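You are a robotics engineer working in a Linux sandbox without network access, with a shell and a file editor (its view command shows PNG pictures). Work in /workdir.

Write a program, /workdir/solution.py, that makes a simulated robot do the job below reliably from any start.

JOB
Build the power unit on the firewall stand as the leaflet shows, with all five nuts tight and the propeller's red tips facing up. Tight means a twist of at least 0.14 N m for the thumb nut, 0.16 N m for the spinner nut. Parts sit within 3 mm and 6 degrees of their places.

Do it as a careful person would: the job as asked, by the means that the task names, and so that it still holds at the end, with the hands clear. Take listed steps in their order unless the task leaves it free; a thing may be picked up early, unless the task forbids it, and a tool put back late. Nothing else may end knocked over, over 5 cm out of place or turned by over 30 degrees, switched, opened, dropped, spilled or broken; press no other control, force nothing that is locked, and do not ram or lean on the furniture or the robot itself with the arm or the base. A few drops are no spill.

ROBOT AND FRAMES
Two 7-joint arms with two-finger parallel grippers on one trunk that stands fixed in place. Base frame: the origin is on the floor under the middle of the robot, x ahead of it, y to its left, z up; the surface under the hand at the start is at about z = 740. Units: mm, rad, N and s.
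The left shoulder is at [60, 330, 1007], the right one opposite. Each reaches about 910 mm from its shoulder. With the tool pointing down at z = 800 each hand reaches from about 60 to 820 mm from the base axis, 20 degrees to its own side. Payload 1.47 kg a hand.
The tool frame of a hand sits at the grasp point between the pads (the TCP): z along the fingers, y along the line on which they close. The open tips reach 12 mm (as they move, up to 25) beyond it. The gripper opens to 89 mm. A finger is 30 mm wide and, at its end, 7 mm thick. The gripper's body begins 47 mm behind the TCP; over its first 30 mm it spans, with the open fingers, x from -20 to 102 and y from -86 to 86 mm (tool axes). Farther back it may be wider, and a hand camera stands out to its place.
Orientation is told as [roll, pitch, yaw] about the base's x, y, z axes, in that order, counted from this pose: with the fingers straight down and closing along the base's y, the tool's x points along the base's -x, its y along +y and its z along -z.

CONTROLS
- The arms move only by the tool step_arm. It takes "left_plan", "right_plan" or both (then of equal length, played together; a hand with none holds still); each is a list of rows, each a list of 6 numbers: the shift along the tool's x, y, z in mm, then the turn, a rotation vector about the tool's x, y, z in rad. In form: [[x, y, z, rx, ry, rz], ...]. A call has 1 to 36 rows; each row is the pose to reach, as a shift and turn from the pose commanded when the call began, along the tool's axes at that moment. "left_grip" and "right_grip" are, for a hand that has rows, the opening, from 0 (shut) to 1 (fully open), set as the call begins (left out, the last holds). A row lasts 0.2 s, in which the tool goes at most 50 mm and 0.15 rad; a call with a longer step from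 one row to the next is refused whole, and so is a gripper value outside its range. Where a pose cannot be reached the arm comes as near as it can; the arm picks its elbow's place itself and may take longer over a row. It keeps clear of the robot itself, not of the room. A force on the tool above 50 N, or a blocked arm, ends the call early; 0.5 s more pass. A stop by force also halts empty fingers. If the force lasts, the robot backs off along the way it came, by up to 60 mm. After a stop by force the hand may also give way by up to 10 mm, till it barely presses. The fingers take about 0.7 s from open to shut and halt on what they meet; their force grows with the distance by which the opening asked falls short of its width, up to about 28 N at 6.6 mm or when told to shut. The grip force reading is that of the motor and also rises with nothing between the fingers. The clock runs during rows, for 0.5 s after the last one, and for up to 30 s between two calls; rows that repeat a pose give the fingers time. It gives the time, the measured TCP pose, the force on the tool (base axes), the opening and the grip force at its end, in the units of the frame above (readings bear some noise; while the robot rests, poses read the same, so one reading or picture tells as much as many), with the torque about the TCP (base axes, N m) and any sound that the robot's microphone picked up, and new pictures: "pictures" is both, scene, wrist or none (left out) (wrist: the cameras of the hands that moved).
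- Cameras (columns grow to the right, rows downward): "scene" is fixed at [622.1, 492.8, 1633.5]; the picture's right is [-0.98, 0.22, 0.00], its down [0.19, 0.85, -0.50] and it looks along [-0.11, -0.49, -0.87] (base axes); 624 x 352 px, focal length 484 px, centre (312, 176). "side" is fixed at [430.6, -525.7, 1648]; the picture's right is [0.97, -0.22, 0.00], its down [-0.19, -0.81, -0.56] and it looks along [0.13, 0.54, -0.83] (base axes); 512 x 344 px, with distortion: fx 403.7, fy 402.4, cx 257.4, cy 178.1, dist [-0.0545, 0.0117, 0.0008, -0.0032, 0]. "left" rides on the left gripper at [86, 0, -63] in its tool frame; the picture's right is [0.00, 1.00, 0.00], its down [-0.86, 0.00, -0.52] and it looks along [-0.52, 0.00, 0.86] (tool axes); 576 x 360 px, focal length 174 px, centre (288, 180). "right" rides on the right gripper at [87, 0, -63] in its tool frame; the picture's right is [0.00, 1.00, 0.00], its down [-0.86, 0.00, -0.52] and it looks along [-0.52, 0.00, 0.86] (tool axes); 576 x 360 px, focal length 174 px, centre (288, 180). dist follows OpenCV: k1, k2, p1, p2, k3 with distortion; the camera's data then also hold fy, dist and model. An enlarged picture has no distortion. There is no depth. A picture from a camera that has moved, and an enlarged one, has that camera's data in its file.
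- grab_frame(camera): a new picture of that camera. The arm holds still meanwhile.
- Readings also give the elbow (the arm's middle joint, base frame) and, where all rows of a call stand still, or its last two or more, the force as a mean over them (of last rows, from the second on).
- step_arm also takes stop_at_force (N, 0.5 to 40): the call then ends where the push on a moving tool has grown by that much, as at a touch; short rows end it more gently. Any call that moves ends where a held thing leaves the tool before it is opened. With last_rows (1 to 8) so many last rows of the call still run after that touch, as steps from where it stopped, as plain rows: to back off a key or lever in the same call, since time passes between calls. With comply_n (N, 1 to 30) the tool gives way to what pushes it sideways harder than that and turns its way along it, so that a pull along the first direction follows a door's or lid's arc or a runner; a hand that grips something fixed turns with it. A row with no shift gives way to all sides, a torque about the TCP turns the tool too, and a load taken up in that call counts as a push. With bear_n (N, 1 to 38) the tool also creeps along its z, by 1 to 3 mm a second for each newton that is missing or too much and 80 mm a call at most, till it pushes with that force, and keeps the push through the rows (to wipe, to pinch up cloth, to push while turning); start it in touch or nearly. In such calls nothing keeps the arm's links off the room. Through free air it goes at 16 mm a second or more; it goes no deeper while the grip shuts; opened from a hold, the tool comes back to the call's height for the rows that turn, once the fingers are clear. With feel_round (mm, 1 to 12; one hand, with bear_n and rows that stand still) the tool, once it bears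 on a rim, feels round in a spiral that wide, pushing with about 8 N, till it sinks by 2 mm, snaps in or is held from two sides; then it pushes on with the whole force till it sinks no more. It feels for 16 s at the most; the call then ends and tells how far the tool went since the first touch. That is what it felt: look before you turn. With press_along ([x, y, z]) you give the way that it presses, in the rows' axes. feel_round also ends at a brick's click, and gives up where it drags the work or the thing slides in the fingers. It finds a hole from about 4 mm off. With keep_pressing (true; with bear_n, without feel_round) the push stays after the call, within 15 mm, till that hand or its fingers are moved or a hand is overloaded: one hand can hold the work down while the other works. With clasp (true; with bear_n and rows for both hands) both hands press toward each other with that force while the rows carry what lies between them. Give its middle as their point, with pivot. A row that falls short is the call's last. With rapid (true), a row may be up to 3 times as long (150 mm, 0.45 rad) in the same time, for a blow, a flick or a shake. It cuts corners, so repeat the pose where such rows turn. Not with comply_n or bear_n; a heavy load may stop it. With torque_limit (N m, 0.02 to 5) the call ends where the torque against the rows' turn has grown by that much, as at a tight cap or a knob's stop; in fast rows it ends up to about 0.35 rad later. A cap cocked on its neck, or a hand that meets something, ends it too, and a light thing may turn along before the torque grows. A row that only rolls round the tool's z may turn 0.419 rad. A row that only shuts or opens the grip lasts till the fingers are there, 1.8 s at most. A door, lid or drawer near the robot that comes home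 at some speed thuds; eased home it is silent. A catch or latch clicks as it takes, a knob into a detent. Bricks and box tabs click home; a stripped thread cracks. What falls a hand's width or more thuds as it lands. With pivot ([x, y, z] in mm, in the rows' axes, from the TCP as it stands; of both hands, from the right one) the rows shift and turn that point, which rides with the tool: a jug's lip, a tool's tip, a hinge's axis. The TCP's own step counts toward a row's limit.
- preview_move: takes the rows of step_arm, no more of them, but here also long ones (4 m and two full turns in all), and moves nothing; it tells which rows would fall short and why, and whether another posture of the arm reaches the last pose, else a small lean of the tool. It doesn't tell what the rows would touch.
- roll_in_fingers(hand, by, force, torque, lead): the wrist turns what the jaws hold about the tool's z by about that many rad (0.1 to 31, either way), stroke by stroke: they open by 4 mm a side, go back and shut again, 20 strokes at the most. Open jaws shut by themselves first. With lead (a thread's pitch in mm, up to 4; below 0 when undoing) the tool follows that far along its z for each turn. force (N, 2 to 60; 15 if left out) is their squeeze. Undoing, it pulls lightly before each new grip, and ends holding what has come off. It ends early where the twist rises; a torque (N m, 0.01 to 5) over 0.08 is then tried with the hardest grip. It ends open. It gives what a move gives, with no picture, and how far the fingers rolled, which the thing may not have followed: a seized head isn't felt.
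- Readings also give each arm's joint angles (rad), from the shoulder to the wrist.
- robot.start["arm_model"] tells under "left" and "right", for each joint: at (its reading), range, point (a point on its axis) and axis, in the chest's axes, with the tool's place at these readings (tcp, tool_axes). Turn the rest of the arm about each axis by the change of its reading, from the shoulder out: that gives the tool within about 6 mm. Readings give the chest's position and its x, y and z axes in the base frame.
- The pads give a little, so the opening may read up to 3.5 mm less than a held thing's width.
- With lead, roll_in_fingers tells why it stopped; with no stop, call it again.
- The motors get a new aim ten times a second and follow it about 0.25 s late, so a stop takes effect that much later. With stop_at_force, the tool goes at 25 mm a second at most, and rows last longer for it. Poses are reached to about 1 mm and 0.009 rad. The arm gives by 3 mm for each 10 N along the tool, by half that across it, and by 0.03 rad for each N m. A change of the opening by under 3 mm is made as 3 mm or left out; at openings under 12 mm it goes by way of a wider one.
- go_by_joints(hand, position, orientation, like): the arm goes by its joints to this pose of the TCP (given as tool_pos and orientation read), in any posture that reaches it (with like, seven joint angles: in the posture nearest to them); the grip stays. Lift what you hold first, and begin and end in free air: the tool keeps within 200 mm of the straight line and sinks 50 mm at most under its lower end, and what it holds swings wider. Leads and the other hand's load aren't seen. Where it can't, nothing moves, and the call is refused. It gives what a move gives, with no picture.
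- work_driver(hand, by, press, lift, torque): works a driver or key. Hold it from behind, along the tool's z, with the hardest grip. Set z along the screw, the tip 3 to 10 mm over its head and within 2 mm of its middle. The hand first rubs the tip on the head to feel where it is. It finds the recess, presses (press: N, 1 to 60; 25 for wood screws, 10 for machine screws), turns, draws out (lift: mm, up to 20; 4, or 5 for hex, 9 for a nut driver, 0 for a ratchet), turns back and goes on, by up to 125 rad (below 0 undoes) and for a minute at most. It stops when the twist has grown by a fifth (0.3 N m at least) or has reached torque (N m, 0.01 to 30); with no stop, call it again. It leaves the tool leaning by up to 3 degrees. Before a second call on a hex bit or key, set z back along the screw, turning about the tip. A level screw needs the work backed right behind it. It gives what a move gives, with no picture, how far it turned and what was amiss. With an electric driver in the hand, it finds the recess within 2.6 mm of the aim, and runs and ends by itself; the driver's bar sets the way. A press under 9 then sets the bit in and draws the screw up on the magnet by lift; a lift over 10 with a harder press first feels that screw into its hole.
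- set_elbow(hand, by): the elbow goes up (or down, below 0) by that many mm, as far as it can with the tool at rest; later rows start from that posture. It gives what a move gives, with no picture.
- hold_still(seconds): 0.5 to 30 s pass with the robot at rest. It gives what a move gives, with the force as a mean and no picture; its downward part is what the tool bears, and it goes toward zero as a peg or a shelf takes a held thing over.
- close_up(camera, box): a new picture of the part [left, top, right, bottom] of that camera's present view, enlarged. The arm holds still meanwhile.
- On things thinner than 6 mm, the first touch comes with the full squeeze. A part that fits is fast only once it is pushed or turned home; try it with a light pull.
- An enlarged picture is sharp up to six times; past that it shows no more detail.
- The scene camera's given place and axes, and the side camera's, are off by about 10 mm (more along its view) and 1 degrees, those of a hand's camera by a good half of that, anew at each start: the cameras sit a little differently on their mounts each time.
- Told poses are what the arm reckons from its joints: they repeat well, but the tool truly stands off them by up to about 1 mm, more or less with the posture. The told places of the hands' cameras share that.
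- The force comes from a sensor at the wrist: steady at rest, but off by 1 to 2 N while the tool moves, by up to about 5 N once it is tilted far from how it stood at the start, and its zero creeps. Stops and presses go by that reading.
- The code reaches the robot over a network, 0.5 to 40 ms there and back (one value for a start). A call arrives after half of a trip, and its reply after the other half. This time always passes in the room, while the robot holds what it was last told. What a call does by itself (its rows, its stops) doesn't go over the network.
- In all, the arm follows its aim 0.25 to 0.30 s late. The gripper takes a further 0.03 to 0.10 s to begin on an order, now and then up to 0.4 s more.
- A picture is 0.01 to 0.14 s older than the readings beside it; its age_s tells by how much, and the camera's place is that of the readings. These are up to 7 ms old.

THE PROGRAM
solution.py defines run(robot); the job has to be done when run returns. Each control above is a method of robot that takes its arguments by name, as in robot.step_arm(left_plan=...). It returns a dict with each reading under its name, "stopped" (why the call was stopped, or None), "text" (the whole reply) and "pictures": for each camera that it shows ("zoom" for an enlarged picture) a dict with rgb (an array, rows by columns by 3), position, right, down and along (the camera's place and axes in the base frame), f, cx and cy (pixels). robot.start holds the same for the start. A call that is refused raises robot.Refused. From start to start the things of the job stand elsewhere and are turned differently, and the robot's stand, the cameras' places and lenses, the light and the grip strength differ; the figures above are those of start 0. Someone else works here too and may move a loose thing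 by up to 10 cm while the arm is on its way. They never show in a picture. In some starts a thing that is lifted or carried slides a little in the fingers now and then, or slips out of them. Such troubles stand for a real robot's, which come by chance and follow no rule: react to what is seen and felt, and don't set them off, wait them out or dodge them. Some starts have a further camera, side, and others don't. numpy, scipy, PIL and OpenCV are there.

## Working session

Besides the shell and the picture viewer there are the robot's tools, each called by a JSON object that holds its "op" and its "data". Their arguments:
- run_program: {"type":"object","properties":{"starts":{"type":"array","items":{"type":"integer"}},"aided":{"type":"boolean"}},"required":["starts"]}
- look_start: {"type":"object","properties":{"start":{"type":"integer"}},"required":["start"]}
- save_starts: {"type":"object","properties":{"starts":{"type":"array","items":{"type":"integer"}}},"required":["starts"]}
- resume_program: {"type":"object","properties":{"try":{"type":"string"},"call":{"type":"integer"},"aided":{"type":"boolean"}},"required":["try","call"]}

Start 0 reads:
time_s: 0.0
left_tool_pos: [410.4, 213.6, 1084.6]
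left_orientation: [0.002, 0.0, 0.0]
left_force: [0.0, 0.0, 0.0]
left_ft_torque: [0.0, 0.0, 0.0]
left_opening: 88.8
left_grip_force: 0.1
left_joint angles: [1.482, -0.642, -0.826, 2.044, -0.457, 1.567, -2.374]
left_elbow: [84.9, 480.0, 1263.1]
right_tool_pos: [452.3, -97.6, 1026.6]
right_orientation: [0.0, -0.002, 0.002]
right_force: [0.0, 0.0, 0.0]
right_ft_torque: [0.0, 0.0, 0.0]
right_opening: 88.8
right_grip_force: 0.1
right_joint angles: [0.532, -0.077, 0.003, 1.955, -0.002, 1.262, -2.608]
right_elbow: [86.1, -314.9, 1303.2]
chest position: [0.0, -0.0, 1007.1]
chest axes: [[1.0, 0.0, 0.0], [0.0, 1.0, 0.0], [0.0, 0.0, 1.0]]
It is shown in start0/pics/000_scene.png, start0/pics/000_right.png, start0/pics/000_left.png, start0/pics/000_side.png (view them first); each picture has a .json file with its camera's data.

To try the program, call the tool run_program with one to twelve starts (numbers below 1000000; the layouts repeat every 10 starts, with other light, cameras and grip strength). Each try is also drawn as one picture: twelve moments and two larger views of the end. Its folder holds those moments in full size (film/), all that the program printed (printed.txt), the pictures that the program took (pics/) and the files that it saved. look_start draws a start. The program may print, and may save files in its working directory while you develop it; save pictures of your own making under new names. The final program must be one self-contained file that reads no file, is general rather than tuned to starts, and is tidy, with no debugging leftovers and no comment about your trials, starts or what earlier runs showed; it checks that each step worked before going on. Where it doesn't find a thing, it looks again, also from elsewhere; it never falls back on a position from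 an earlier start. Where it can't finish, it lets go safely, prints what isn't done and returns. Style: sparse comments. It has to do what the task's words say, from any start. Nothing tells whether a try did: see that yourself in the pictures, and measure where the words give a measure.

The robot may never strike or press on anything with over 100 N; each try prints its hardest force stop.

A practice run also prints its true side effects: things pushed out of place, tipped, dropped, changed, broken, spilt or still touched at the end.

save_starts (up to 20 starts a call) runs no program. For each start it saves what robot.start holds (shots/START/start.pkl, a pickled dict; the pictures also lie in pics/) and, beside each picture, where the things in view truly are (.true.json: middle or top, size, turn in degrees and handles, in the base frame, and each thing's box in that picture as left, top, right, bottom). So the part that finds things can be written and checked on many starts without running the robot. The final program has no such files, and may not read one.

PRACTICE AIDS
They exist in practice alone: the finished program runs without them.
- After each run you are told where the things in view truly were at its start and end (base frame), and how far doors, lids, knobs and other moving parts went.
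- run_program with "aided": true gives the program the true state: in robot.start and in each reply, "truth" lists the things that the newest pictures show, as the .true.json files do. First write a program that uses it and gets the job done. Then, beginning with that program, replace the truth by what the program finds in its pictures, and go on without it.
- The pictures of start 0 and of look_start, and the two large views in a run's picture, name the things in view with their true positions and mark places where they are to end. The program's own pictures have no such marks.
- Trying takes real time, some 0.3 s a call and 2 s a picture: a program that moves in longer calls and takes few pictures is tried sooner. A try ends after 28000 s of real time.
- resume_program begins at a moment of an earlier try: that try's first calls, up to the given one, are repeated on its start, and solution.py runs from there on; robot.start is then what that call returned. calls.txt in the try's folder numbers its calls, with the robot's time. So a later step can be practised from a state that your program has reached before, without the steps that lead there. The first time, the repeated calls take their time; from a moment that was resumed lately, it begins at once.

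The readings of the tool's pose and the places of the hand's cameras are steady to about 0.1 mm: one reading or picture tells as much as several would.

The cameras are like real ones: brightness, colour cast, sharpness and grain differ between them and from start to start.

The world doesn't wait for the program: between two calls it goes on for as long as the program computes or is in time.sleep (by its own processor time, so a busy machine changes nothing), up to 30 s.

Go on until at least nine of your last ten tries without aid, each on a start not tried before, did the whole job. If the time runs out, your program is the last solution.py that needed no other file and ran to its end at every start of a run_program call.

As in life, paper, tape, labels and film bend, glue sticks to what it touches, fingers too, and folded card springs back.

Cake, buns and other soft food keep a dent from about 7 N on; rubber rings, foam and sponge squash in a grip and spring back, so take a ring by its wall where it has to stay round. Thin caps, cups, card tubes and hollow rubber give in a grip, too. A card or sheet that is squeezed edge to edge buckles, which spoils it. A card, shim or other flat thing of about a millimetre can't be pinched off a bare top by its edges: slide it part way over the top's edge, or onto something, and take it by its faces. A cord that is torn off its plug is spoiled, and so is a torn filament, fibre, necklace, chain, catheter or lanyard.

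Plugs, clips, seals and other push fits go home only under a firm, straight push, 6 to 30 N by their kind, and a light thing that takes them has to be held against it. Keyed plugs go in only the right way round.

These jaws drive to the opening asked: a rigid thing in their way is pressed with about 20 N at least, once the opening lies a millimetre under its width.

```bash
cd /workdir; ls -laR . | head -50; for f in start0/pics/*.json; do echo $f; cat $f; echo; done; nproc; free -g; python3 -V; pip list 2>/dev/null
```

```text
.:
total 16
drwxr-xr-x  4 agent agent 4096 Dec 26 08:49 .
drwxr-xr-x 22 root  root  4096 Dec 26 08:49 ..
drwxr-xr-x  2 agent agent 4096 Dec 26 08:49 pics
drwxr-xr-x  3 agent agent 4096 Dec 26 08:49 start0

./pics:
total 8
drwxr-xr-x 2 agent agent 4096 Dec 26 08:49 .
drwxr-xr-x 4 agent agent 4096 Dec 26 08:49 ..

./start0:
total 12
drwxr-xr-x 3 agent agent 4096 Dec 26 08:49 .
drwxr-xr-x 4 agent agent 4096 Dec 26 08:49 ..
drwxr-xr-x 2 agent agent 4096 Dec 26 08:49 pics

./start0/pics:
total 1312
drwxr-xr-x 2 agent agent   4096 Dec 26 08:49 .
drwxr-xr-x 3 agent agent   4096 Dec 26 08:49 ..
-rw-r--r-- 1 agent agent    191 Jan  1  1970 000_left.json
-rw-r--r-- 1 agent agent 321002 Jan  1  1970 000_left.png
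-rw-r--r-- 1 agent agent    193 Jan  1  1970 000_right.json
-rw-r--r-- 1 agent agent 349013 Jan  1  1970 000_right.png
-rw-r--r-- 1 agent agent    196 Jan  1  1970 000_scene.json
-rw-r--r-- 1 agent agent 354242 Jan  1  1970 000_scene.png
-rw-r--r-- 1 agent agent    276 Jan  1  1970 000_side.json
-rw-r--r-- 1 agent agent 285021 Jan  1  1970 000_side.png
start0/pics/000_left.json
{"position": [324.3, 214.0, 1146.9], "right": [-0.0005, 1.0, 0.0016], "down": [0.8548, -0.0004, 0.519], "along": [0.519, 0.0016, -0.8548], "f": 173.7, "cx": 288.0, "cy": 180.0, "age_s": 0.09}
start0/pics/000_right.json
{"position": [366.3, -98.4, 1090.2], "right": [-0.0028, 1.0, -0.0006], "down": [0.8546, 0.0027, 0.5193], "along": [0.5193, 0.001, -0.8546], "f": 173.7, "cx": 288.0, "cy": 180.0, "age_s": 0.089}
start0/pics/000_scene.json
{"position": [622.1, 492.8, 1633.5], "right": [-0.9761, 0.2171, 0.0], "down": [0.1882, 0.8462, -0.4985], "along": [-0.1082, -0.4866, -0.8669], "f": 483.6, "cx": 312.0, "cy": 176.0, "age_s": 0.113}
start0/pics/000_side.json
{"position": [430.6, -525.7, 1648.0], "right": [0.9745, -0.2245, 0.0], "down": [-0.1862, -0.8084, -0.5584], "along": [0.1254, 0.5441, -0.8296], "f": 403.7, "cx": 257.4, "cy": 178.1, "fy": 402.4, "dist": [-0.0545, 0.0117, 0.0008, -0.0032, 0], "model": "radial", "age_s": 0.118}
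2
               total        used        free      shared  buff/cache   available
Mem:               3           0           3           0           0           3
Swap:              0           0           0
Python 3.13.15
```

View /workdir/start0/pics/000_scene.png

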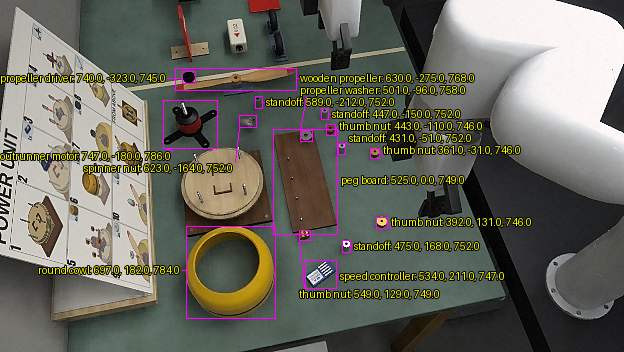

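View /workdir/start0/pics/000_right.png

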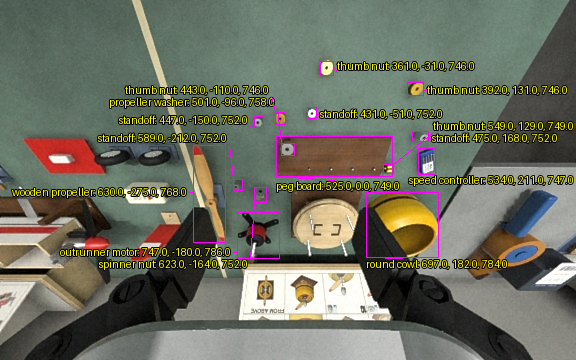

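View /workdir/start0/pics/000_left.png

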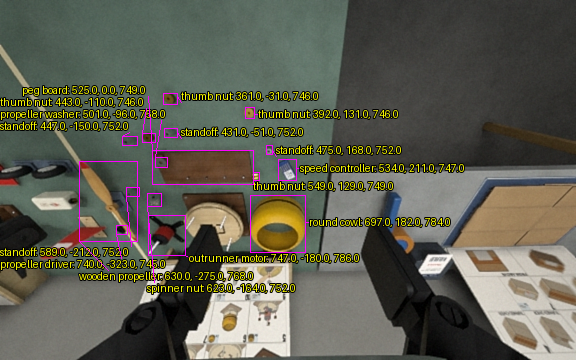

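View /workdir/start0/pics/000_side.png

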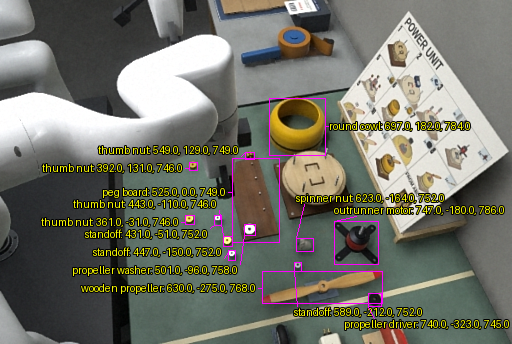

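{"op": "save_starts", "data": {"starts": [0,1,2,3,4,5,6,7,8,9,10,11,12,13,14,15,16,17,18,19]}}

```text
shots/0: start.pkl, pics/000_scene.true.json, pics/000_right.true.json, pics/000_left.true.json, pics/000_side.true.json
shots/1: start.pkl, pics/000_scene.true.json, pics/000_right.true.json, pics/000_left.true.json, pics/000_side.true.json
shots/2: start.pkl, pics/000_scene.true.json, pics/000_right.true.json, pics/000_left.true.json, pics/000_side.true.json
shots/3: start.pkl, pics/000_scene.true.json, pics/000_right.true.json, pics/000_left.true.json, pics/000_side.true.json
shots/4: start.pkl, pics/000_scene.true.json, pics/000_right.true.json, pics/000_left.true.json, pics/000_side.true.json
shots/5: start.pkl, pics/000_scene.true.json, pics/000_right.true.json, pics/000_left.true.json, pics/000_side.true.json
shots/6: start.pkl, pics/000_scene.true.json, pics/000_right.true.json, pics/000_left.true.json, pics/000_side.true.json
shots/7: start.pkl, pics/000_scene.true.json, pics/000_right.true.json, pics/000_left.true.json, pics/000_side.true.json
shots/8: start.pkl, pics/000_scene.true.json, pics/000_right.true.json, pics/000_left.true.json, pics/000_side.true.json
shots/9: start.pkl, pics/000_scene.true.json, pics/000_right.true.json, pics/000_left.true.json, pics/000_side.true.json
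shots/10: start.pkl, pics/000_scene.true.json, pics/000_right.true.json, pics/000_left.true.json, pics/000_side.true.json
shots/11: start.pkl, pics/000_scene.true.json, pics/000_right.true.json, pics/000_left.true.json, pics/000_side.true.json
shots/12: start.pkl, pics/000_scene.true.json, pics/000_right.true.json, pics/000_left.true.json, pics/000_side.true.json
shots/13: start.pkl, pics/000_scene.true.json, pics/000_right.true.json, pics/000_left.true.json, pics/000_side.true.json
shots/14: start.pkl, pics/000_scene.true.json, pics/000_right.true.json, pics/000_left.true.json, pics/000_side.true.json
shots/15: start.pkl, pics/000_scene.true.json, pics/000_right.true.json, pics/000_left.true.json, pics/000_side.true.json
shots/16: start.pkl, pics/000_scene.true.json, pics/000_right.true.json, pics/000_left.true.json, pics/000_side.true.json
shots/17: start.pkl, pics/000_scene.true.json, pics/000_right.true.json, pics/000_left.true.json, pics/000_side.true.json
shots/18: start.pkl, pics/000_scene.true.json, pics/000_right.true.json, pics/000_left.true.json, pics/000_side.true.json
shots/19: start.pkl, pics/000_scene.true.json, pics/000_right.true.json, pics/000_left.true.json, pics/000_side.true.json
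```

```bash
cd /workdir; ls -R shots | head -40; cat shots/0/pics/*scene*.true.json; python3 -c "
import numpy, scipy, cv2, PIL; print(numpy.__version__, scipy.__version__, cv2.__version__, PIL.__version__)"; python3 -m pip list 2>/dev/null; which gcc g++ cc clang
```

```text
shots:
0
1
10
11
12
13
14
15
16
17
18
19
2
3
4
5
6
7
8
9

shots/0:
pics
start.pkl

shots/0/pics:
000_left.json
000_left.png
000_left.true.json
000_right.json
000_right.png
000_right.true.json
000_scene.json
000_scene.png
000_scene.true.json
000_side.json
000_side.png
000_side.true.json

{"time_s": 0.0, "things": [{"name": "speed controller", "centre": [534.0, 211.0, 747.0], "size": [55.0, 27.0, 15.0], "yaw": 26.0, "tilt": 0, "foot_top_z": [740.0, 755.0], "box": [305, 260, 336, 288]}, {"name": "standoff", "centre": [447.0, -150.0, 752.0], "size": [14.0, 14.0, 25.0], "yaw": 146.0, "tilt": 0, "foot_top_z": [740.0, 765.0], "box": [321, 108, 328, 119]}, {"name": "standoff", "centre": [589.0, -212.0, 752.0], "size": [14.0, 14.0, 25.0], "yaw": 147.0, "tilt": 0, "foot_top_z": [740.0, 765.0], "box": [255, 96, 262, 108]}, {"name": "standoff", "centre": [475.0, 168.0, 752.0], "size": [14.0, 14.0, 25.0], "yaw": 7.0, "tilt": 0, "foot_top_z": [740.0, 765.0], "box": [342, 240, 350, 252]}, {"name": "standoff", "centre": [431.0, -51.0, 752.0], "size": [14.0, 14.0, 25.0], "yaw": -56.0, "tilt": 0, "foot_top_z": [740.0, 765.0], "box": [338, 143, 345, 154]}, {"name": "outrunner motor", "centre": [747.0, -180.0, 786.0], "size": [104.0, 104.0, 93.0], "yaw": -107.0, "tilt": 0, "foot_top_z": [740.0, 833.0], "box": [163, 100, 217, 148]}, {"name": "round cowl", "centre": [697.0, 182.0, 784.0], "size": [157.0, 154.0, 88.0], "yaw": 29.0, "tilt": 0, "foot_top_z": [740.0, 828.0], "box": [186, 226, 275, 318]}, {"name": "propeller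 driver", "centre": [740.0, -323.0, 745.0], "size": [28.0, 28.0, 10.0], "yaw": 77.0, "tilt": 0, "foot_top_z": [740.0, 750.0], "box": [182, 71, 195, 83]}, {"name": "wooden propeller", "centre": [630.0, -275.0, 768.0], "size": [26.0, 280.0, 12.0], "yaw": -90.0, "tilt": 0, "foot_top_z": [762.0, 774.0], "box": [175, 68, 296, 90]}, {"name": "propeller washer", "centre": [501.0, -96.0, 758.0], "size": [26.0, 26.0, 4.0], "yaw": -90.0, "tilt": 0, "foot_top_z": [756.0, 760.0], "box": [300, 130, 312, 141]}, {"name": "thumb nut", "centre": [443.0, -110.0, 746.0], "size": [20.0, 20.0, 12.0], "yaw": 97.0, "tilt": 0, "foot_top_z": [740.0, 752.0], "box": [326, 124, 335, 135]}, {"name": "thumb nut", "centre": [549.0, 129.0, 749.0], "size": [20.0, 20.0, 12.0], "yaw": 2.0, "tilt": 90, "foot_top_z": [736.0, 762.0], "box": [299, 230, 310, 240]}, {"name": "thumb nut", "centre": [361.0, -31.0, 746.0], "size": [20.0, 20.0, 12.0], "yaw": -170.0, "tilt": 0, "foot_top_z": [740.0, 752.0], "box": [370, 148, 379, 158]}, {"name": "thumb nut", "centre": [392.0, 131.0, 746.0], "size": [20.0, 20.0, 12.0], "yaw": 23.0, "tilt": 0, "foot_top_z": [740.0, 752.0], "box": [376, 217, 387, 228]}, {"name": "spinner nut", "centre": [623.0, -164.0, 752.0], "size": [27.0, 27.0, 37.0], "yaw": 12.0, "tilt": 107, "foot_top_z": [732.0, 772.0], "box": [239, 115, 256, 127]}, {"name": "peg board", "centre": [525.0, 0.0, 749.0], "size": [236.0, 90.0, 18.0], "yaw": -90.0, "tilt": 0, "foot_top_z": [740.0, 758.0], "box": [273, 129, 337, 234]}]}2.3.5 1.16.1 4.12.0 12.3.0which: no gcc in (/usr/local/sbin:/usr/local/bin:/usr/sbin:/usr/bin:/sbin:/bin)
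which: no g++ in (/usr/local/sbin:/usr/local/bin:/usr/sbin:/usr/bin:/sbin:/bin)
which: no cc in (/usr/local/sbin:/usr/local/bin:/usr/sbin:/usr/bin:/sbin:/bin)
which: no clang in (/usr/local/sbin:/usr/local/bin:/usr/sbin:/usr/bin:/sbin:/bin)
```

```bash
cd /workdir; python3 -c "
import pickle,numpy as np
s=pickle.load(open('shots/0/start.pkl','rb'))
for k,v in s.items():
    if k=='pictures':
        for c,p in v.items(): print(c,{a:(b.shape if hasattr(b,'shape') and b.ndim==3 else b) for a,b in p.items()})
    else: print(k,repr(v))
"
python3 -c "
import json,glob
for s in range(20):
    th={}
    for f in glob.glob(f'shots/{s}/pics/*.true.json'):
        for t in json.load(open(f))['things']:
            th[(t['name'],tuple(t['centre']))]=t
    print('--',s)
    for k in sorted(th): t=th[k]; print('  ',t['name'],t['centre'],t['size'],t['yaw'],t['tilt'],t['foot_top_z'], {a:b for a,b in t.items() if a not in ('name','centre','size','yaw','tilt','foot_top_z','box')})
" | head -220
```

```text
stopped None
text 'time_s: 0.0\nleft_tool_pos: [410.4, 213.6, 1084.6]\nleft_orientation: [0.002, 0.0, 0.0]\nleft_force: [0.0, 0.0, 0.0]\nleft_ft_torque: [0.0, 0.0, 0.0]\nleft_opening: 88.8\nleft_grip_force: 0.1\nleft_joint angles: [1.482, -0.642, -0.826, 2.044, -0.457, 1.567, -2.374]\nleft_elbow: [84.9, 480.0, 1263.1]\nright_tool_pos: [452.3, -97.6, 1026.6]\nright_orientation: [0.0, -0.002, 0.002]\nright_force: [0.0, 0.0, 0.0]\nright_ft_torque: [0.0, 0.0, 0.0]\nright_opening: 88.8\nright_grip_force: 0.1\nright_joint angles: [0.532, -0.077, 0.003, 1.955, -0.002, 1.262, -2.608]\nright_elbow: [86.1, -314.9, 1303.2]\nchest position: [0.0, -0.0, 1007.1]\nchest axes: [[1.0, 0.0, 0.0], [0.0, 1.0, 0.0], [0.0, 0.0, 1.0]]'
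time_s 0.0
left_tool_pos [410.4, 213.6, 1084.6]
left_orientation [0.002, 0.0, 0.0]
left_force [0.0, 0.0, 0.0]
left_ft_torque [0.0, 0.0, 0.0]
left_opening 88.8
left_grip_force 0.1
left_joint angles [1.482, -0.642, -0.826, 2.044, -0.457, 1.567, -2.374]
left_elbow [84.9, 480.0, 1263.1]
right_tool_pos [452.3, -97.6, 1026.6]
right_orientation [0.0, -0.002, 0.002]
right_force [0.0, 0.0, 0.0]
right_ft_torque [0.0, 0.0, 0.0]
right_opening 88.8
right_grip_force 0.1
right_joint angles [0.532, -0.077, 0.003, 1.955, -0.002, 1.262, -2.608]
right_elbow [86.1, -314.9, 1303.2]
chest position [0.0, -0.0, 1007.1]
chest axes [[1.0, 0.0, 0.0], [0.0, 1.0, 0.0], [0.0, 0.0, 1.0]]
scene {'position': array([ 622.1,  492.8, 1633.5]), 'right': array([-0.9761,  0.2171,  0.    ]), 'down': array([ 0.1882,  0.8462, -0.4985]), 'along': array([-0.1082, -0.4866, -0.8669]), 'f': 483.6, 'cx': 312.0, 'cy': 176.0, 'age_s': 0.113, 'rgb': (352, 624, 3)}
right {'position': array([ 366.3,  -98.4, 1090.2]), 'right': array([-2.8e-03,  1.0e+00, -6.0e-04]), 'down': array([0.8546, 0.0027, 0.5193]), 'along': array([ 0.5193,  0.001 , -0.8546]), 'f': 173.7, 'cx': 288.0, 'cy': 180.0, 'age_s': 0.089, 'rgb': (360, 576, 3)}
left {'position': array([ 324.3,  214. , 1146.9]), 'right': array([-5.0e-04,  1.0e+00,  1.6e-03]), 'down': array([ 8.548e-01, -4.000e-04,  5.190e-01]), 'along': array([ 0.519 ,  0.0016, -0.8548]), 'f': 173.7, 'cx': 288.0, 'cy': 180.0, 'age_s': 0.09, 'rgb': (360, 576, 3)}
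side {'position': array([ 430.6, -525.7, 1648. ]), 'right': array([ 0.9745, -0.2245,  0.    ]), 'down': array([-0.1862, -0.8084, -0.5584]), 'along': array([ 0.1254,  0.5441, -0.8296]), 'f': 403.7, 'cx': 257.4, 'cy': 178.1, 'fy': 402.4, 'dist': array([-0.0545,  0.0117,  0.0008, -0.0032,  0.    ]), 'model': 'radial', 'age_s': 0.118, 'rgb': (344, 512, 3)}
arm_model {'left': {'at': [1.48178, -0.64158, -0.82589, 2.04413, -0.45728, 1.56713, -2.37382], 'range': [[-3.05433, 3.05433], [-2.02458, 2.05949], [-3.05433, 3.05433], [-0.05236, 3.15905], [-3.05433, 3.05433], [-1.65806, 3.10669], [-3.05433, 3.05433]], 'point': [[60.0, 330.0, 0.0], [60.0, 330.0, 0.0], [44.4, 504.6, 234.7], [85.4, 479.7, 256.0], [355.5, 265.9, 324.2], [355.5, 265.9, 324.2], [410.3, 213.3, 227.2]], 'axis': [[0.0, 0.0, -1.0], [0.996, 0.0888, 0.0], [0.0532, -0.5961, -0.8012], [0.6229, 0.6469, -0.4399], [-0.7189, 0.6951, 0.0041], [0.6951, 0.7189, 0.0017], [-0.0009, -0.0015, 1.0]], 'slides': [False, False, False, False, False, False, False], 'tcp': [410.4, 213.5, 77.4], 'tool_axes': [[-1.0, 0.0008, -0.0009], [0.0008, 1.0, 0.0015], [0.0009, 0.0015, -1.0]]}, 'right': {'at': [0.53215, -0.07662, 0.00279, 1.95494, -0.00105, 1.26257, -2.60787], 'range': [[-3.05433, 3.05433], [-2.02458, 2.05949], [-3.05433, 3.05433], [-0.05236, 3.15905], [-3.05433, 3.05433], [-1.65806, 3.10669], [-3.05433, 3.05433]], 'point': [[60.0, -330.0, 0.0], [60.0, -330.0, 0.0], [40.7, -341.4, 292.1], [85.7, -314.7, 296.2], [386.7, -136.3, 266.3], [386.7, -136.3, 266.3], [452.2, -97.6, 169.4]], 'axis': [[0.0, 0.0, 1.0], [-0.5074, 0.8617, 0.0], [-0.0659, -0.0388, 0.9971], [-0.5098, 0.8603, -0.0002], [0.82, 0.4858, -0.3027], [-0.5101, 0.8601, -0.0011], [0.0012, -0.0006, -1.0]], 'slides': [False, False, False, False, False, False, False], 'tcp': [452.4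, -97.7, 19.6], 'tool_axes': [[-1.0, -0.0015, -0.0012], [-0.0015, 1.0, -0.0006], [0.0012, -0.0006, -1.0]]}}
-- 0
   outrunner motor [747.0, -180.0, 786.0] [104.0, 104.0, 93.0] -107.0 0 [740.0, 833.0] {}
   peg board [525.0, 0.0, 749.0] [236.0, 90.0, 18.0] -90.0 0 [740.0, 758.0] {}
   propeller driver [740.0, -323.0, 745.0] [28.0, 28.0, 10.0] 77.0 0 [740.0, 750.0] {}
   propeller washer [501.0, -96.0, 758.0] [26.0, 26.0, 4.0] -90.0 0 [756.0, 760.0] {}
   round cowl [697.0, 182.0, 784.0] [157.0, 154.0, 88.0] 29.0 0 [740.0, 828.0] {}
   speed controller [534.0, 211.0, 747.0] [55.0, 27.0, 15.0] 26.0 0 [740.0, 755.0] {}
   spinner nut [623.0, -164.0, 752.0] [27.0, 27.0, 37.0] 12.0 107 [732.0, 772.0] {}
   standoff [431.0, -51.0, 752.0] [14.0, 14.0, 25.0] -56.0 0 [740.0, 765.0] {}
   standoff [447.0, -150.0, 752.0] [14.0, 14.0, 25.0] 146.0 0 [740.0, 765.0] {}
   standoff [475.0, 168.0, 752.0] [14.0, 14.0, 25.0] 7.0 0 [740.0, 765.0] {}
   standoff [589.0, -212.0, 752.0] [14.0, 14.0, 25.0] 147.0 0 [740.0, 765.0] {}
   thumb nut [361.0, -31.0, 746.0] [20.0, 20.0, 12.0] -170.0 0 [740.0, 752.0] {}
   thumb nut [392.0, 131.0, 746.0] [20.0, 20.0, 12.0] 23.0 0 [740.0, 752.0] {}
   thumb nut [443.0, -110.0, 746.0] [20.0, 20.0, 12.0] 97.0 0 [740.0, 752.0] {}
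   thumb nut [549.0, 129.0, 749.0] [20.0, 20.0, 12.0] 2.0 90 [736.0, 762.0] {}
   wooden propeller [630.0, -275.0, 768.0] [26.0, 280.0, 12.0] -90.0 0 [762.0, 774.0] {}
-- 1
   outrunner motor [746.0, -227.0, 786.0] [104.0, 104.0, 93.0] -180.0 0 [740.0, 833.0] {}
   peg board [518.0, -86.0, 749.0] [236.0, 90.0, 18.0] -88.0 0 [740.0, 758.0] {}
   propeller driver [587.0, 55.0, 745.0] [28.0, 28.0, 10.0] -61.0 0 [740.0, 750.0] {}
   propeller washer [497.0, -183.0, 758.0] [26.0, 26.0, 4.0] -88.0 0 [756.0, 760.0] {}
   round cowl [708.0, 149.0, 784.0] [157.0, 154.0, 88.0] -86.0 0 [740.0, 828.0] {}
   speed controller [403.0, 79.0, 747.0] [55.0, 27.0, 15.0] -70.0 0 [740.0, 755.0] {}
   spinner nut [426.0, -169.0, 752.0] [27.0, 27.0, 37.0] -18.0 107 [734.0, 770.0] {}
   standoff [410.0, -64.0, 752.0] [14.0, 14.0, 25.0] 45.0 0 [740.0, 765.0] {}
   standoff [536.0, 238.0, 752.0] [14.0, 14.0, 25.0] 0.0 0 [740.0, 765.0] {}
   standoff [592.0, 100.0, 752.0] [14.0, 14.0, 25.0] -55.0 0 [740.0, 765.0] {}
   standoff [792.0, -113.0, 752.0] [14.0, 14.0, 25.0] 156.0 0 [740.0, 765.0] {}
   thumb nut [363.0, -61.0, 746.0] [20.0, 20.0, 12.0] -25.0 0 [740.0, 752.0] {}
   thumb nut [482.0, 95.0, 746.0] [20.0, 20.0, 12.0] 106.0 0 [740.0, 752.0] {}
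   thumb nut [533.0, -67.0, 754.0] [20.0, 20.0, 12.0] 13.0 0 [748.0, 760.0] {}
   thumb nut [592.0, 139.0, 746.0] [20.0, 20.0, 12.0] -118.0 0 [740.0, 752.0] {}
   wooden propeller [556.0, -340.0, 768.0] [26.0, 280.0, 12.0] -85.0 0 [762.0, 774.0] {}
-- 2
   outrunner motor [798.0, -177.0, 786.0] [104.0, 104.0, 93.0] 95.0 0 [740.0, 833.0] {}
   peg board [575.0, 0.0, 749.0] [236.0, 90.0, 18.0] -90.0 0 [740.0, 758.0] {}
   propeller driver [672.0, -149.0, 745.0] [28.0, 28.0, 10.0] 57.0 0 [740.0, 750.0] {}
   propeller washer [551.0, -96.0, 758.0] [26.0, 26.0, 4.0] -90.0 0 [756.0, 760.0] {}
   round cowl [737.0, 247.0, 784.0] [157.0, 154.0, 88.0] -14.0 0 [740.0, 828.0] {}
   speed controller [542.0, 259.0, 747.0] [55.0, 27.0, 15.0] -164.0 0 [740.0, 755.0] {}
   spinner nut [617.0, -213.0, 752.0] [27.0, 27.0, 37.0] 43.0 107 [732.0, 772.0] {}
   standoff [446.0, 123.0, 752.0] [14.0, 14.0, 25.0] 132.0 0 [740.0, 765.0] {}
   standoff [492.0, 131.0, 752.0] [14.0, 14.0, 25.0] 34.0 0 [740.0, 765.0] {}
   standoff [559.0, -177.0, 752.0] [14.0, 14.0, 25.0] 143.0 0 [740.0, 765.0] {}
   standoff [603.0, 222.0, 752.0] [14.0, 14.0, 25.0] 161.0 0 [740.0, 765.0] {}
   thumb nut [455.0, -156.0, 746.0] [20.0, 20.0, 12.0] -136.0 0 [740.0, 752.0] {}
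   thumb nut [618.0, -155.0, 746.0] [20.0, 20.0, 12.0] -51.0 0 [740.0, 752.0] {}
   thumb nut [635.0, 65.0, 749.0] [20.0, 20.0, 12.0] 101.0 90 [736.0, 762.0] {}
   thumb nut [716.0, 119.0, 746.0] [20.0, 20.0, 12.0] -3.0 0 [740.0, 752.0] {}
   wooden propeller [598.0, -274.0, 768.0] [26.0, 280.0, 12.0] -95.0 0 [762.0, 774.0] {}
-- 3
   outrunner motor [720.0, -225.0, 786.0] [104.0, 104.0, 93.0] -90.0 0 [740.0, 833.0] {}
   peg board [525.0, -50.0, 749.0] [236.0, 90.0, 18.0] -90.0 0 [740.0, 758.0] {}
   propeller driver [807.0, -122.0, 745.0] [28.0, 28.0, 10.0] 101.0 0 [740.0, 750.0] {}
   propeller washer [501.0, -146.0, 758.0] [26.0, 26.0, 4.0] -90.0 0 [756.0, 760.0] {}
   round cowl [683.0, 168.0, 784.0] [157.0, 154.0, 88.0] -7.0 0 [740.0, 828.0] {}
   speed controller [440.0, 121.0, 747.0] [55.0, 27.0, 15.0] 79.0 0 [740.0, 755.0] {}
   spinner nut [449.0, -226.0, 752.0] [27.0, 27.0, 37.0] 150.0 107 [732.0, 772.0] {}
   standoff [413.0, -77.0, 752.0] [14.0, 14.0, 25.0] -146.0 0 [740.0, 765.0] {}
   standoff [576.0, -182.0, 752.0] [14.0, 14.0, 25.0] 22.0 0 [740.0, 765.0] {}
   standoff [633.0, -185.0, 752.0] [14.0, 14.0, 25.0] 7.0 0 [740.0, 765.0] {}
   standoff [795.0, 99.0, 752.0] [14.0, 14.0, 25.0] 48.0 0 [740.0, 765.0] {}
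   thumb nut [462.0, 232.0, 746.0] [20.0, 20.0, 12.0] -129.0 0 [740.0, 752.0] {}
   thumb nut [541.0, -233.0, 746.0] [20.0, 20.0, 12.0] -146.0 0 [740.0, 752.0] {}
   thumb nut [585.0, 13.0, 746.0] [20.0, 20.0, 12.0] -150.0 0 [740.0, 752.0] {}
   thumb nut [587.0, -77.0, 746.0] [20.0, 20.0, 12.0] 16.0 0 [740.0, 752.0] {}
   wooden propeller [631.0, -338.0, 768.0] [26.0, 280.0, 12.0] -88.0 0 [762.0, 774.0] {}
-- 4
   outrunner motor [668.0, -216.0, 786.0] [104.0, 104.0, 93.0] 178.0 0 [740.0, 833.0] {}
   peg board [529.0, -78.0, 749.0] [236.0, 90.0, 18.0] -89.0 0 [740.0, 758.0] {}
   propeller driver [447.0, 35.0, 745.0] [28.0, 28.0, 10.0] 65.0 0 [740.0, 750.0] {}
   propeller washer [507.0, -174.0, 758.0] [26.0, 26.0, 4.0] -89.0 0 [756.0, 760.0] {}
   round cowl [657.0, 167.0, 784.0] [157.0, 154.0, 88.0] -96.0 0 [740.0, 828.0] {}
   speed controller [472.0, 192.0, 747.0] [55.0, 27.0, 15.0] -89.0 0 [740.0, 755.0] {}
   spinner nut [422.0, -147.0, 752.0] [27.0, 27.0, 37.0] 74.0 107 [732.0, 772.0] {}
   standoff [501.0, -12.0, 760.0] [14.0, 14.0, 25.0] 141.0 0 [748.0, 773.0] {}
   standoff [582.0, 57.0, 752.0] [14.0, 14.0, 25.0] 75.0 0 [740.0, 765.0] {}
   standoff [756.0, 53.0, 752.0] [14.0, 14.0, 25.0] 86.0 0 [740.0, 765.0] {}
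   standoff [806.0, -132.0, 752.0] [14.0, 14.0, 25.0] 67.0 0 [740.0, 765.0] {}
   thumb nut [419.0, -23.0, 746.0] [20.0, 20.0, 12.0] 178.0 0 [740.0, 752.0] {}
   thumb nut [508.0, -117.0, 754.0] [20.0, 20.0, 12.0] 37.0 0 [748.0, 760.0] {}
   thumb nut [541.0, 227.0, 746.0] [20.0, 20.0, 12.0] -176.0 0 [740.0, 752.0] {}
   thumb nut [763.0, -227.0, 746.0] [20.0, 20.0, 12.0] 79.0 0 [740.0, 752.0] {}
   wooden propeller [555.0, -339.0, 768.0] [26.0, 280.0, 12.0] -96.0 0 [762.0, 774.0] {}
-- 5
   outrunner motor [669.0, -219.0, 786.0] [104.0, 104.0, 93.0] -100.0 0 [740.0, 833.0] {}
   peg board [534.0, -58.0, 749.0] [236.0, 90.0, 18.0] -89.0 0 [740.0, 758.0] {}
   propeller driver [441.0, 15.0, 745.0] [28.0, 28.0, 10.0] -101.0 0 [740.0, 750.0] {}
   propeller washer [512.0, -155.0, 758.0] [26.0, 26.0, 4.0] -89.0 0 [756.0, 760.0] {}
   round cowl [726.0, 134.0, 784.0] [157.0, 154.0, 88.0] 89.0 0 [740.0, 828.0] {}
   speed controller [435.0, -73.0, 747.0] [55.0, 27.0, 15.0] -42.0 0 [740.0, 755.0] {}
   spinner nut [556.0, -240.0, 752.0] [27.0, 27.0, 37.0] -96.0 107 [732.0, 772.0] {}
   standoff [420.0, -165.0, 752.0] [14.0, 14.0, 25.0] -57.0 0 [740.0, 765.0] {}
   standoff [549.0, 129.0, 752.0] [14.0, 14.0, 25.0] 76.0 0 [740.0, 765.0] {}
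   standoff [622.0, 201.0, 752.0] [14.0, 14.0, 25.0] 7.0 0 [740.0, 765.0] {}
   standoff [816.0, -87.0, 752.0] [14.0, 14.0, 25.0] 136.0 0 [740.0, 765.0] {}
   thumb nut [372.0, 58.0, 746.0] [20.0, 20.0, 12.0] -78.0 0 [740.0, 752.0] {}
   thumb nut [509.0, 187.0, 746.0] [20.0, 20.0, 12.0] -86.0 0 [740.0, 752.0] {}
   thumb nut [558.0, 195.0, 746.0] [20.0, 20.0, 12.0] 23.0 0 [740.0, 752.0] {}
   thumb nut [617.0, 103.0, 746.0] [20.0, 20.0, 12.0] -30.0 0 [740.0, 752.0] {}
   wooden propeller [546.0, -320.0, 768.0] [26.0, 280.0, 12.0] -90.0 0 [762.0, 774.0] {}
-- 6
   outrunner motor [794.0, -151.0, 786.0] [104.0, 104.0, 93.0] 4.0 0 [740.0, 833.0] {}
   peg board [575.0, 0.0, 749.0] [236.0, 90.0, 18.0] -90.0 0 [740.0, 758.0] {}
   propeller driver [519.0, -158.0, 745.0] [28.0, 28.0, 10.0] -7.0 0 [740.0, 750.0] {}
   propeller washer [551.0, -96.0, 758.0] [26.0, 26.0, 4.0] -90.0 0 [756.0, 760.0] {}
   round cowl [734.0, 241.0, 784.0] [157.0, 154.0, 88.0] 107.0 0 [740.0, 828.0] {}
   speed controller [574.0, 212.0, 747.0] [55.0, 27.0, 15.0] 58.0 0 [740.0, 755.0] {}
   spinner nut [694.0, -191.0, 752.0] [27.0, 27.0, 37.0] 19.0 107 [732.0, 772.0] {}
   standoff [428.0, 97.0, 752.0] [14.0, 14.0, 25.0] 58.0 0 [740.0, 765.0] {}
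   standoff [485.0, 68.0, 752.0] [14.0, 14.0, 25.0] 161.0 0 [740.0, 765.0] {}
   standoff [627.0, -212.0, 752.0] [14.0, 14.0, 25.0] 78.0 0 [740.0, 765.0] {}
   standoff [654.0, 119.0, 752.0] [14.0, 14.0, 25.0] -26.0 0 [740.0, 765.0] {}
   thumb nut [424.0, -106.0, 746.0] [20.0, 20.0, 12.0] -99.0 0 [740.0, 752.0] {}
   thumb nut [431.0, 33.0, 746.0] [20.0, 20.0, 12.0] -154.0 0 [740.0, 752.0] {}
   thumb nut [494.0, -37.0, 746.0] [20.0, 20.0, 12.0] 2.0 0 [740.0, 752.0] {}
   thumb nut [556.0, -49.0, 754.0] [20.0, 20.0, 12.0] 36.0 0 [748.0, 760.0] {}
   wooden propeller [661.0, -285.0, 768.0] [26.0, 280.0, 12.0] -92.0 0 [762.0, 774.0] {}
-- 7
   outrunner motor [720.0, -215.0, 786.0] [104.0, 104.0, 93.0] -27.0 0 [740.0, 833.0] {}
   peg board [530.0, -33.0, 749.0] [236.0, 90.0, 18.0] -93.0 0 [740.0, 758.0] {}
   propeller driver [714.0, 102.0, 745.0] [28.0, 28.0, 10.0] 113.0 0 [740.0, 750.0] {}
   propeller washer [501.0, -128.0, 758.0] [26.0, 26.0, 4.0] -93.0 0 [756.0, 760.0] {}
   round cowl [704.0, 217.0, 784.0] [157.0, 154.0, 88.0] 90.0 0 [740.0, 828.0] {}
   speed controller [569.0, 127.0, 747.0] [55.0, 27.0, 15.0] -171.0 0 [740.0, 755.0] {}
   spinner nut [523.0, -248.0, 752.0] [27.0, 27.0, 37.0] 178.0 107 [732.0, 772.0] {}
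   standoff [423.0, 54.0, 752.0] [14.0, 14.0, 25.0] -33.0 0 [740.0, 765.0] {}
   standoff [479.0, 135.0, 752.0] [14.0, 14.0, 25.0] -65.0 0 [740.0, 765.0] {}
   standoff [511.0, 259.0, 752.0] [14.0, 14.0, 25.0] 150.0 0 [740.0, 765.0] {}
   standoff [537.0, -51.0, 760.0] [14.0, 14.0, 25.0] 27.0 0 [748.0, 773.0] {}
   thumb nut [372.0, -7.0, 746.0] [20.0, 20.0, 12.0] -63.0 0 [740.0, 752.0] {}
   thumb nut [510.0, 97.0, 749.0] [20.0, 20.0, 12.0] -1.0 90 [736.0, 762.0] {}
   thumb nut [589.0, 206.0, 746.0] [20.0, 20.0, 12.0] -1.0 0 [740.0, 752.0] {}
   thumb nut [601.0, -210.0, 746.0] [20.0, 20.0, 12.0] -22.0 0 [740.0, 752.0] {}
   wooden propeller [632.0, -324.0, 768.0] [26.0, 280.0, 12.0] -89.0 0 [762.0, 774.0] {}
-- 8
   outrunner motor [692.0, -228.0, 786.0] [104.0, 104.0, 93.0] -86.0 0 [740.0, 833.0] {}
   peg board [525.0, -50.0, 749.0] [236.0, 90.0, 18.0] -90.0 0 [740.0, 758.0] {}
   propeller driver [723.0, -380.0, 745.0] [28.0, 28.0, 10.0] 80.0 0 [740.0, 750.0] {}
   propeller washer [501.0, -146.0, 758.0] [26.0, 26.0, 4.0] -90.0 0 [756.0, 760.0] {}
   round cowl [696.0, 141.0, 784.0] [157.0, 154.0, 88.0] -91.0 0 [740.0, 828.0] {}
   speed controller [538.0, 130.0, 747.0] [55.0, 27.0, 15.0] -14.0 0 [740.0, 755.0] {}
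   spinner nut [545.0, -252.0, 752.0] [27.0, 27.0, 37.0] -77.0 107 [732.0, 772.0] {}
   standoff [412.0, 108.0, 752.0] [14.0, 14.0, 25.0] 40.0 0 [740.0, 765.0] {}
   standoff [449.0, 34.0, 752.0] [14.0, 14.0, 25.0] -131.0 0 [740.0, 765.0] {}
   standoff [521.0, 2.0, 760.0] [14.0, 14.0, 25.0] -81.0 0 [748.0, 773.0] {}
   standoff [588.0, 76.0, 752.0] [14.0, 14.0, 25.0] 92.0 0 [740.0, 765.0] {}
   thumb nut [415.0, -189.0, 746.0] [20.0, 20.0, 12.0] 17.0 0 [740.0, 752.0] {}
   thumb nut [427.0, -22.0, 746.0] [20.0, 20.0, 12.0] 38.0 0 [740.0, 752.0] {}
   thumb nut [505.0, 223.0, 746.0] [20.0, 20.0, 12.0] 101.0 0 [740.0, 752.0] {}
   thumb nut [591.0, -195.0, 746.0] [20.0, 20.0, 12.0] -13.0 0 [740.0, 752.0] {}
   wooden propeller [636.0, -351.0, 768.0] [26.0, 280.0, 12.0] -89.0 0 [762.0, 774.0] {}
-- 9
   outrunner motor [729.0, -325.0, 786.0] [104.0, 104.0, 93.0] -89.0 0 [740.0, 833.0] {}
   peg board [525.0, -150.0, 749.0] [236.0, 90.0, 18.0] -90.0 0 [740.0, 758.0] {}
   propeller driver [713.0, -484.0, 745.0] [28.0, 28.0, 10.0] -46.0 0 [740.0, 750.0] {}
   propeller washer [501.0, -246.0, 758.0] [26.0, 26.0, 4.0] -90.0 0 [756.0, 760.0] {}
   round cowl [726.0, 41.0, 784.0] [157.0, 154.0, 88.0] -89.0 0 [740.0, 828.0] {}
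   speed controller [520.0, 15.0, 747.0] [55.0, 27.0, 15.0] 9.0 0 [740.0, 755.0] {}
   spinner nut [430.0, -338.0, 752.0] [27.0, 27.0, 37.0] -84.0 107 [732.0, 772.0] {}
   standoff [388.0, -254.0, 752.0] [14.0, 14.0, 25.0] -168.0 0 [740.0, 765.0] {}
   standoff [441.0, -165.0, 752.0] [14.0, 14.0, 25.0] 116.0 0 [740.0, 765.0] {}
   standoff [611.0, -356.0, 752.0] [14.0, 14.0, 25.0] -180.0 0 [740.0, 765.0] {}
   standoff [639.0, -271.0, 752.0] [14.0, 14.0, 25.0] 20.0 0 [740.0, 765.0] {}
   thumb nut [475.0, 80.0, 746.0] [20.0, 20.0, 12.0] 57.0 0 [740.0, 752.0] {}
   thumb nut [488.0, -104.0, 754.0] [20.0, 20.0, 12.0] -163.0 0 [748.0, 760.0] {}
   thumb nut [513.0, -331.0, 746.0] [20.0, 20.0, 12.0] -54.0 0 [740.0, 752.0] {}
   thumb nut [591.0, 91.0, 746.0] [20.0, 20.0, 12.0] 164.0 0 [740.0, 752.0] {}
   wooden propeller [628.0, -430.0, 768.0] [26.0, 280.0, 12.0] -89.0 0 [762.0, 774.0] {}
-- 10
   outrunner motor [748.0, -180.0, 786.0] [104.0, 104.0, 93.0] -107.0 0 [740.0, 833.0] {}
   peg board [525.0, 0.0, 749.0] [236.0, 90.0, 18.0] -90.0 0 [740.0, 758.0] {}
   propeller driver [740.0, -323.0, 745.0] [28.0, 28.0, 10.0] 77.0 0 [740.0, 750.0] {}
   propeller washer [501.0, -96.0, 758.0] [26.0, 26.0, 4.0] -90.0 0 [756.0, 760.0] {}
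   round cowl [697.0, 182.0, 784.0] [157.0, 154.0, 88.0] 29.0 0 [740.0, 828.0] {}
   speed controller [534.0, 211.0, 747.0] [55.0, 27.0, 15.0] 26.0 0 [740.0, 755.0] {}
   spinner nut [624.0, -164.0, 752.0] [27.0, 27.0, 37.0] 12.0 107 [732.0, 772.0] {}
   standoff [431.0, -51.0, 752.0] [14.0, 14.0, 25.0] -56.0 0 [740.0, 765.0] {}
   standoff [447.0, -150.0, 752.0] [14.0, 14.0, 25.0] 146.0 0 [740.0, 765.0] {}
   standoff [475.0, 169.0, 752.0] [14.0, 14.0, 25.0] 7.0 0 [740.0, 765.0] {}
   standoff [589.0, -212.0, 752.0] [14.0, 14.0, 25.0] 147.0 0 [740.0, 765.0] {}
   thumb nut [361.0, -31.0, 746.0] [20.0, 20.0, 12.0] -170.0 0 [740.0, 752.0] {}
   thumb nut [392.0, 131.0, 746.0] [20.0, 20.0, 12.0] 23.0 0 [740.0, 752.0] {}
   thumb nut [443.0, -109.0, 746.0] [20.0, 20.0, 12.0] 98.0 0 [740.0, 752.0] {}
   thumb nut [549.0, 129.0, 749.0] [20.0, 20.0, 12.0] 2.0 90 [736.0, 762.0] {}
   wooden propeller [630.0, -275.0, 768.0] [26.0, 280.0, 12.0] -90.0 0 [762.0, 774.0] {}
-- 11
   outrunner motor [746.0, -228.0, 786.0] [104.0, 104.0, 93.0] -180.0 0 [740.0, 833.0] {}
   peg board [518.0, -86.0, 749.0] [236.0, 90.0, 18.0] -88.0 0 [740.0, 758.0] {}
   propeller driver [587.0, 55.0, 745.0] [28.0, 28.0, 10.0] -61.0 0 [740.0, 750.0] {}
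   propeller washer [497.0, -183.0, 758.0] [26.0, 26.0, 4.0] -88.0 0 [756.0, 760.0] {}
   round cowl [708.0, 148.0, 784.0] [157.0, 154.0, 88.0] -86.0 0 [740.0, 828.0] {}
   speed controller [403.0, 79.0, 747.0] [55.0, 27.0, 15.0] -70.0 0 [740.0, 755.0] {}
   spinner nut [426.0, -169.0, 752.0] [27.0, 27.0, 37.0] -18.0 107 [734.0, 770.0] {}
   standoff [410.0, -64.0, 752.0] [14.0, 14.0, 25.0] 45.0 0 [740.0, 765.0] {}
   standoff [537.0, 237.0, 752.0] [14.0, 14.0, 25.0] 0.0 0 [740.0, 765.0] {}
   standoff [592.0, 100.0, 752.0] [14.0, 14.0, 25.0] -55.0 0 [740.0, 765.0] {}
   standoff [791.0, -114.0, 752.0] [14.0, 14.0, 25.0] 156.0 0 [740.0, 765.0] {}
   thumb nut [363.0, -61.0, 746.0] [20.0, 20.0, 12.0] -25.0 0 [740.0, 752.0] {}
   thumb nut [482.0, 94.0, 746.0] [20.0, 20.0, 12.0] 106.0 0 [740.0, 752.0] {}
   thumb nut [533.0, -67.0, 754.0] [20.0, 20.0, 12.0] 13.0 0 [748.0, 760.0] {}
   thumb nut [592.0, 139.0, 746.0] [20.0, 20.0, 12.0] -118.0 0 [740.0, 752.0] {}
   wooden propeller [556.0, -340.0, 768.0] [26.0, 280.0, 12.0] -85.0 0 [762.0, 774.0] {}
-- 12
   outrunner motor [798.0, -177.0, 786.0] [104.0, 104.0, 93.0] 95.0 0 [740.0, 833.0] {}
   peg board [575.0, 0.0, 749.0] [236.0, 90.0, 18.0] -90.0 0 [740.0, 758.0] {}
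   propeller driver [672.0, -149.0, 745.0] [28.0, 28.0, 10.0] 57.0 0 [740.0, 750.0] {}
   propeller washer [551.0, -96.0, 758.0] [26.0, 26.0, 4.0] -90.0 0 [756.0, 760.0] {}
   round cowl [737.0, 246.0, 784.0] [157.0, 154.0, 88.0] -14.0 0 [740.0, 828.0] {}
   speed controller [543.0, 259.0, 747.0] [55.0, 27.0, 15.0] -164.0 0 [740.0, 755.0] {}
   spinner nut [617.0, -213.0, 752.0] [27.0, 27.0, 37.0] 43.0 107 [732.0, 772.0] {}
   standoff [446.0, 122.0, 752.0] [14.0, 14.0, 25.0] 132.0 0 [740.0, 765.0] {}
   standoff [493.0, 130.0, 752.0] [14.0, 14.0, 25.0] 34.0 0 [740.0, 765.0] {}
   standoff [559.0, -177.0, 752.0] [14.0, 14.0, 25.0] 143.0 0 [740.0, 765.0] {}
   standoff [604.0, 222.0, 752.0] [14.0, 14.0, 25.0] 161.0 0 [740.0, 765.0] {}
   thumb nut [455.0, -157.0, 746.0] [20.0, 20.0, 12.0] -136.0 0 [740.0, 752.0] {}
   thumb nut [618.0, -155.0, 746.0] [20.0, 20.0, 12.0] -51.0 0 [740.0, 752.0] {}
   thumb nut [635.0, 65.0, 749.0] [20.0, 20.0, 12.0] 101.0 90 [736.0, 762.0] {}
   thumb nut [716.0, 118.0, 746.0] [20.0, 20.0, 12.0] -3.0 0 [740.0, 752.0] {}Exception ignored on flushing sys.stdout:
BrokenPipeError: [Errno 32] Broken pipe
```

```bash
cd /workdir; cat > solution.py <<'E'
import numpy as np
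def run(robot):
    print(robot.start.keys())
    for cam,box in [('scene',[0,0,170,150]),('scene',[0,120,170,300]),('side',[335,5,512,125]),('side',[335,100,512,230]),('scene',[160,60,350,170]),('scene',[160,140,350,240]),('scene',[170,215,400,330]),('side',[230,140,400,320])]:
        r=robot.close_up(camera=cam,box=box)
        print({k:(v.shape if k=='rgb' else v) for k,v in r['pictures']['zoom'].items()})
    print(r['text'])
    print(r.keys())
E
```

```text
(no output)
```

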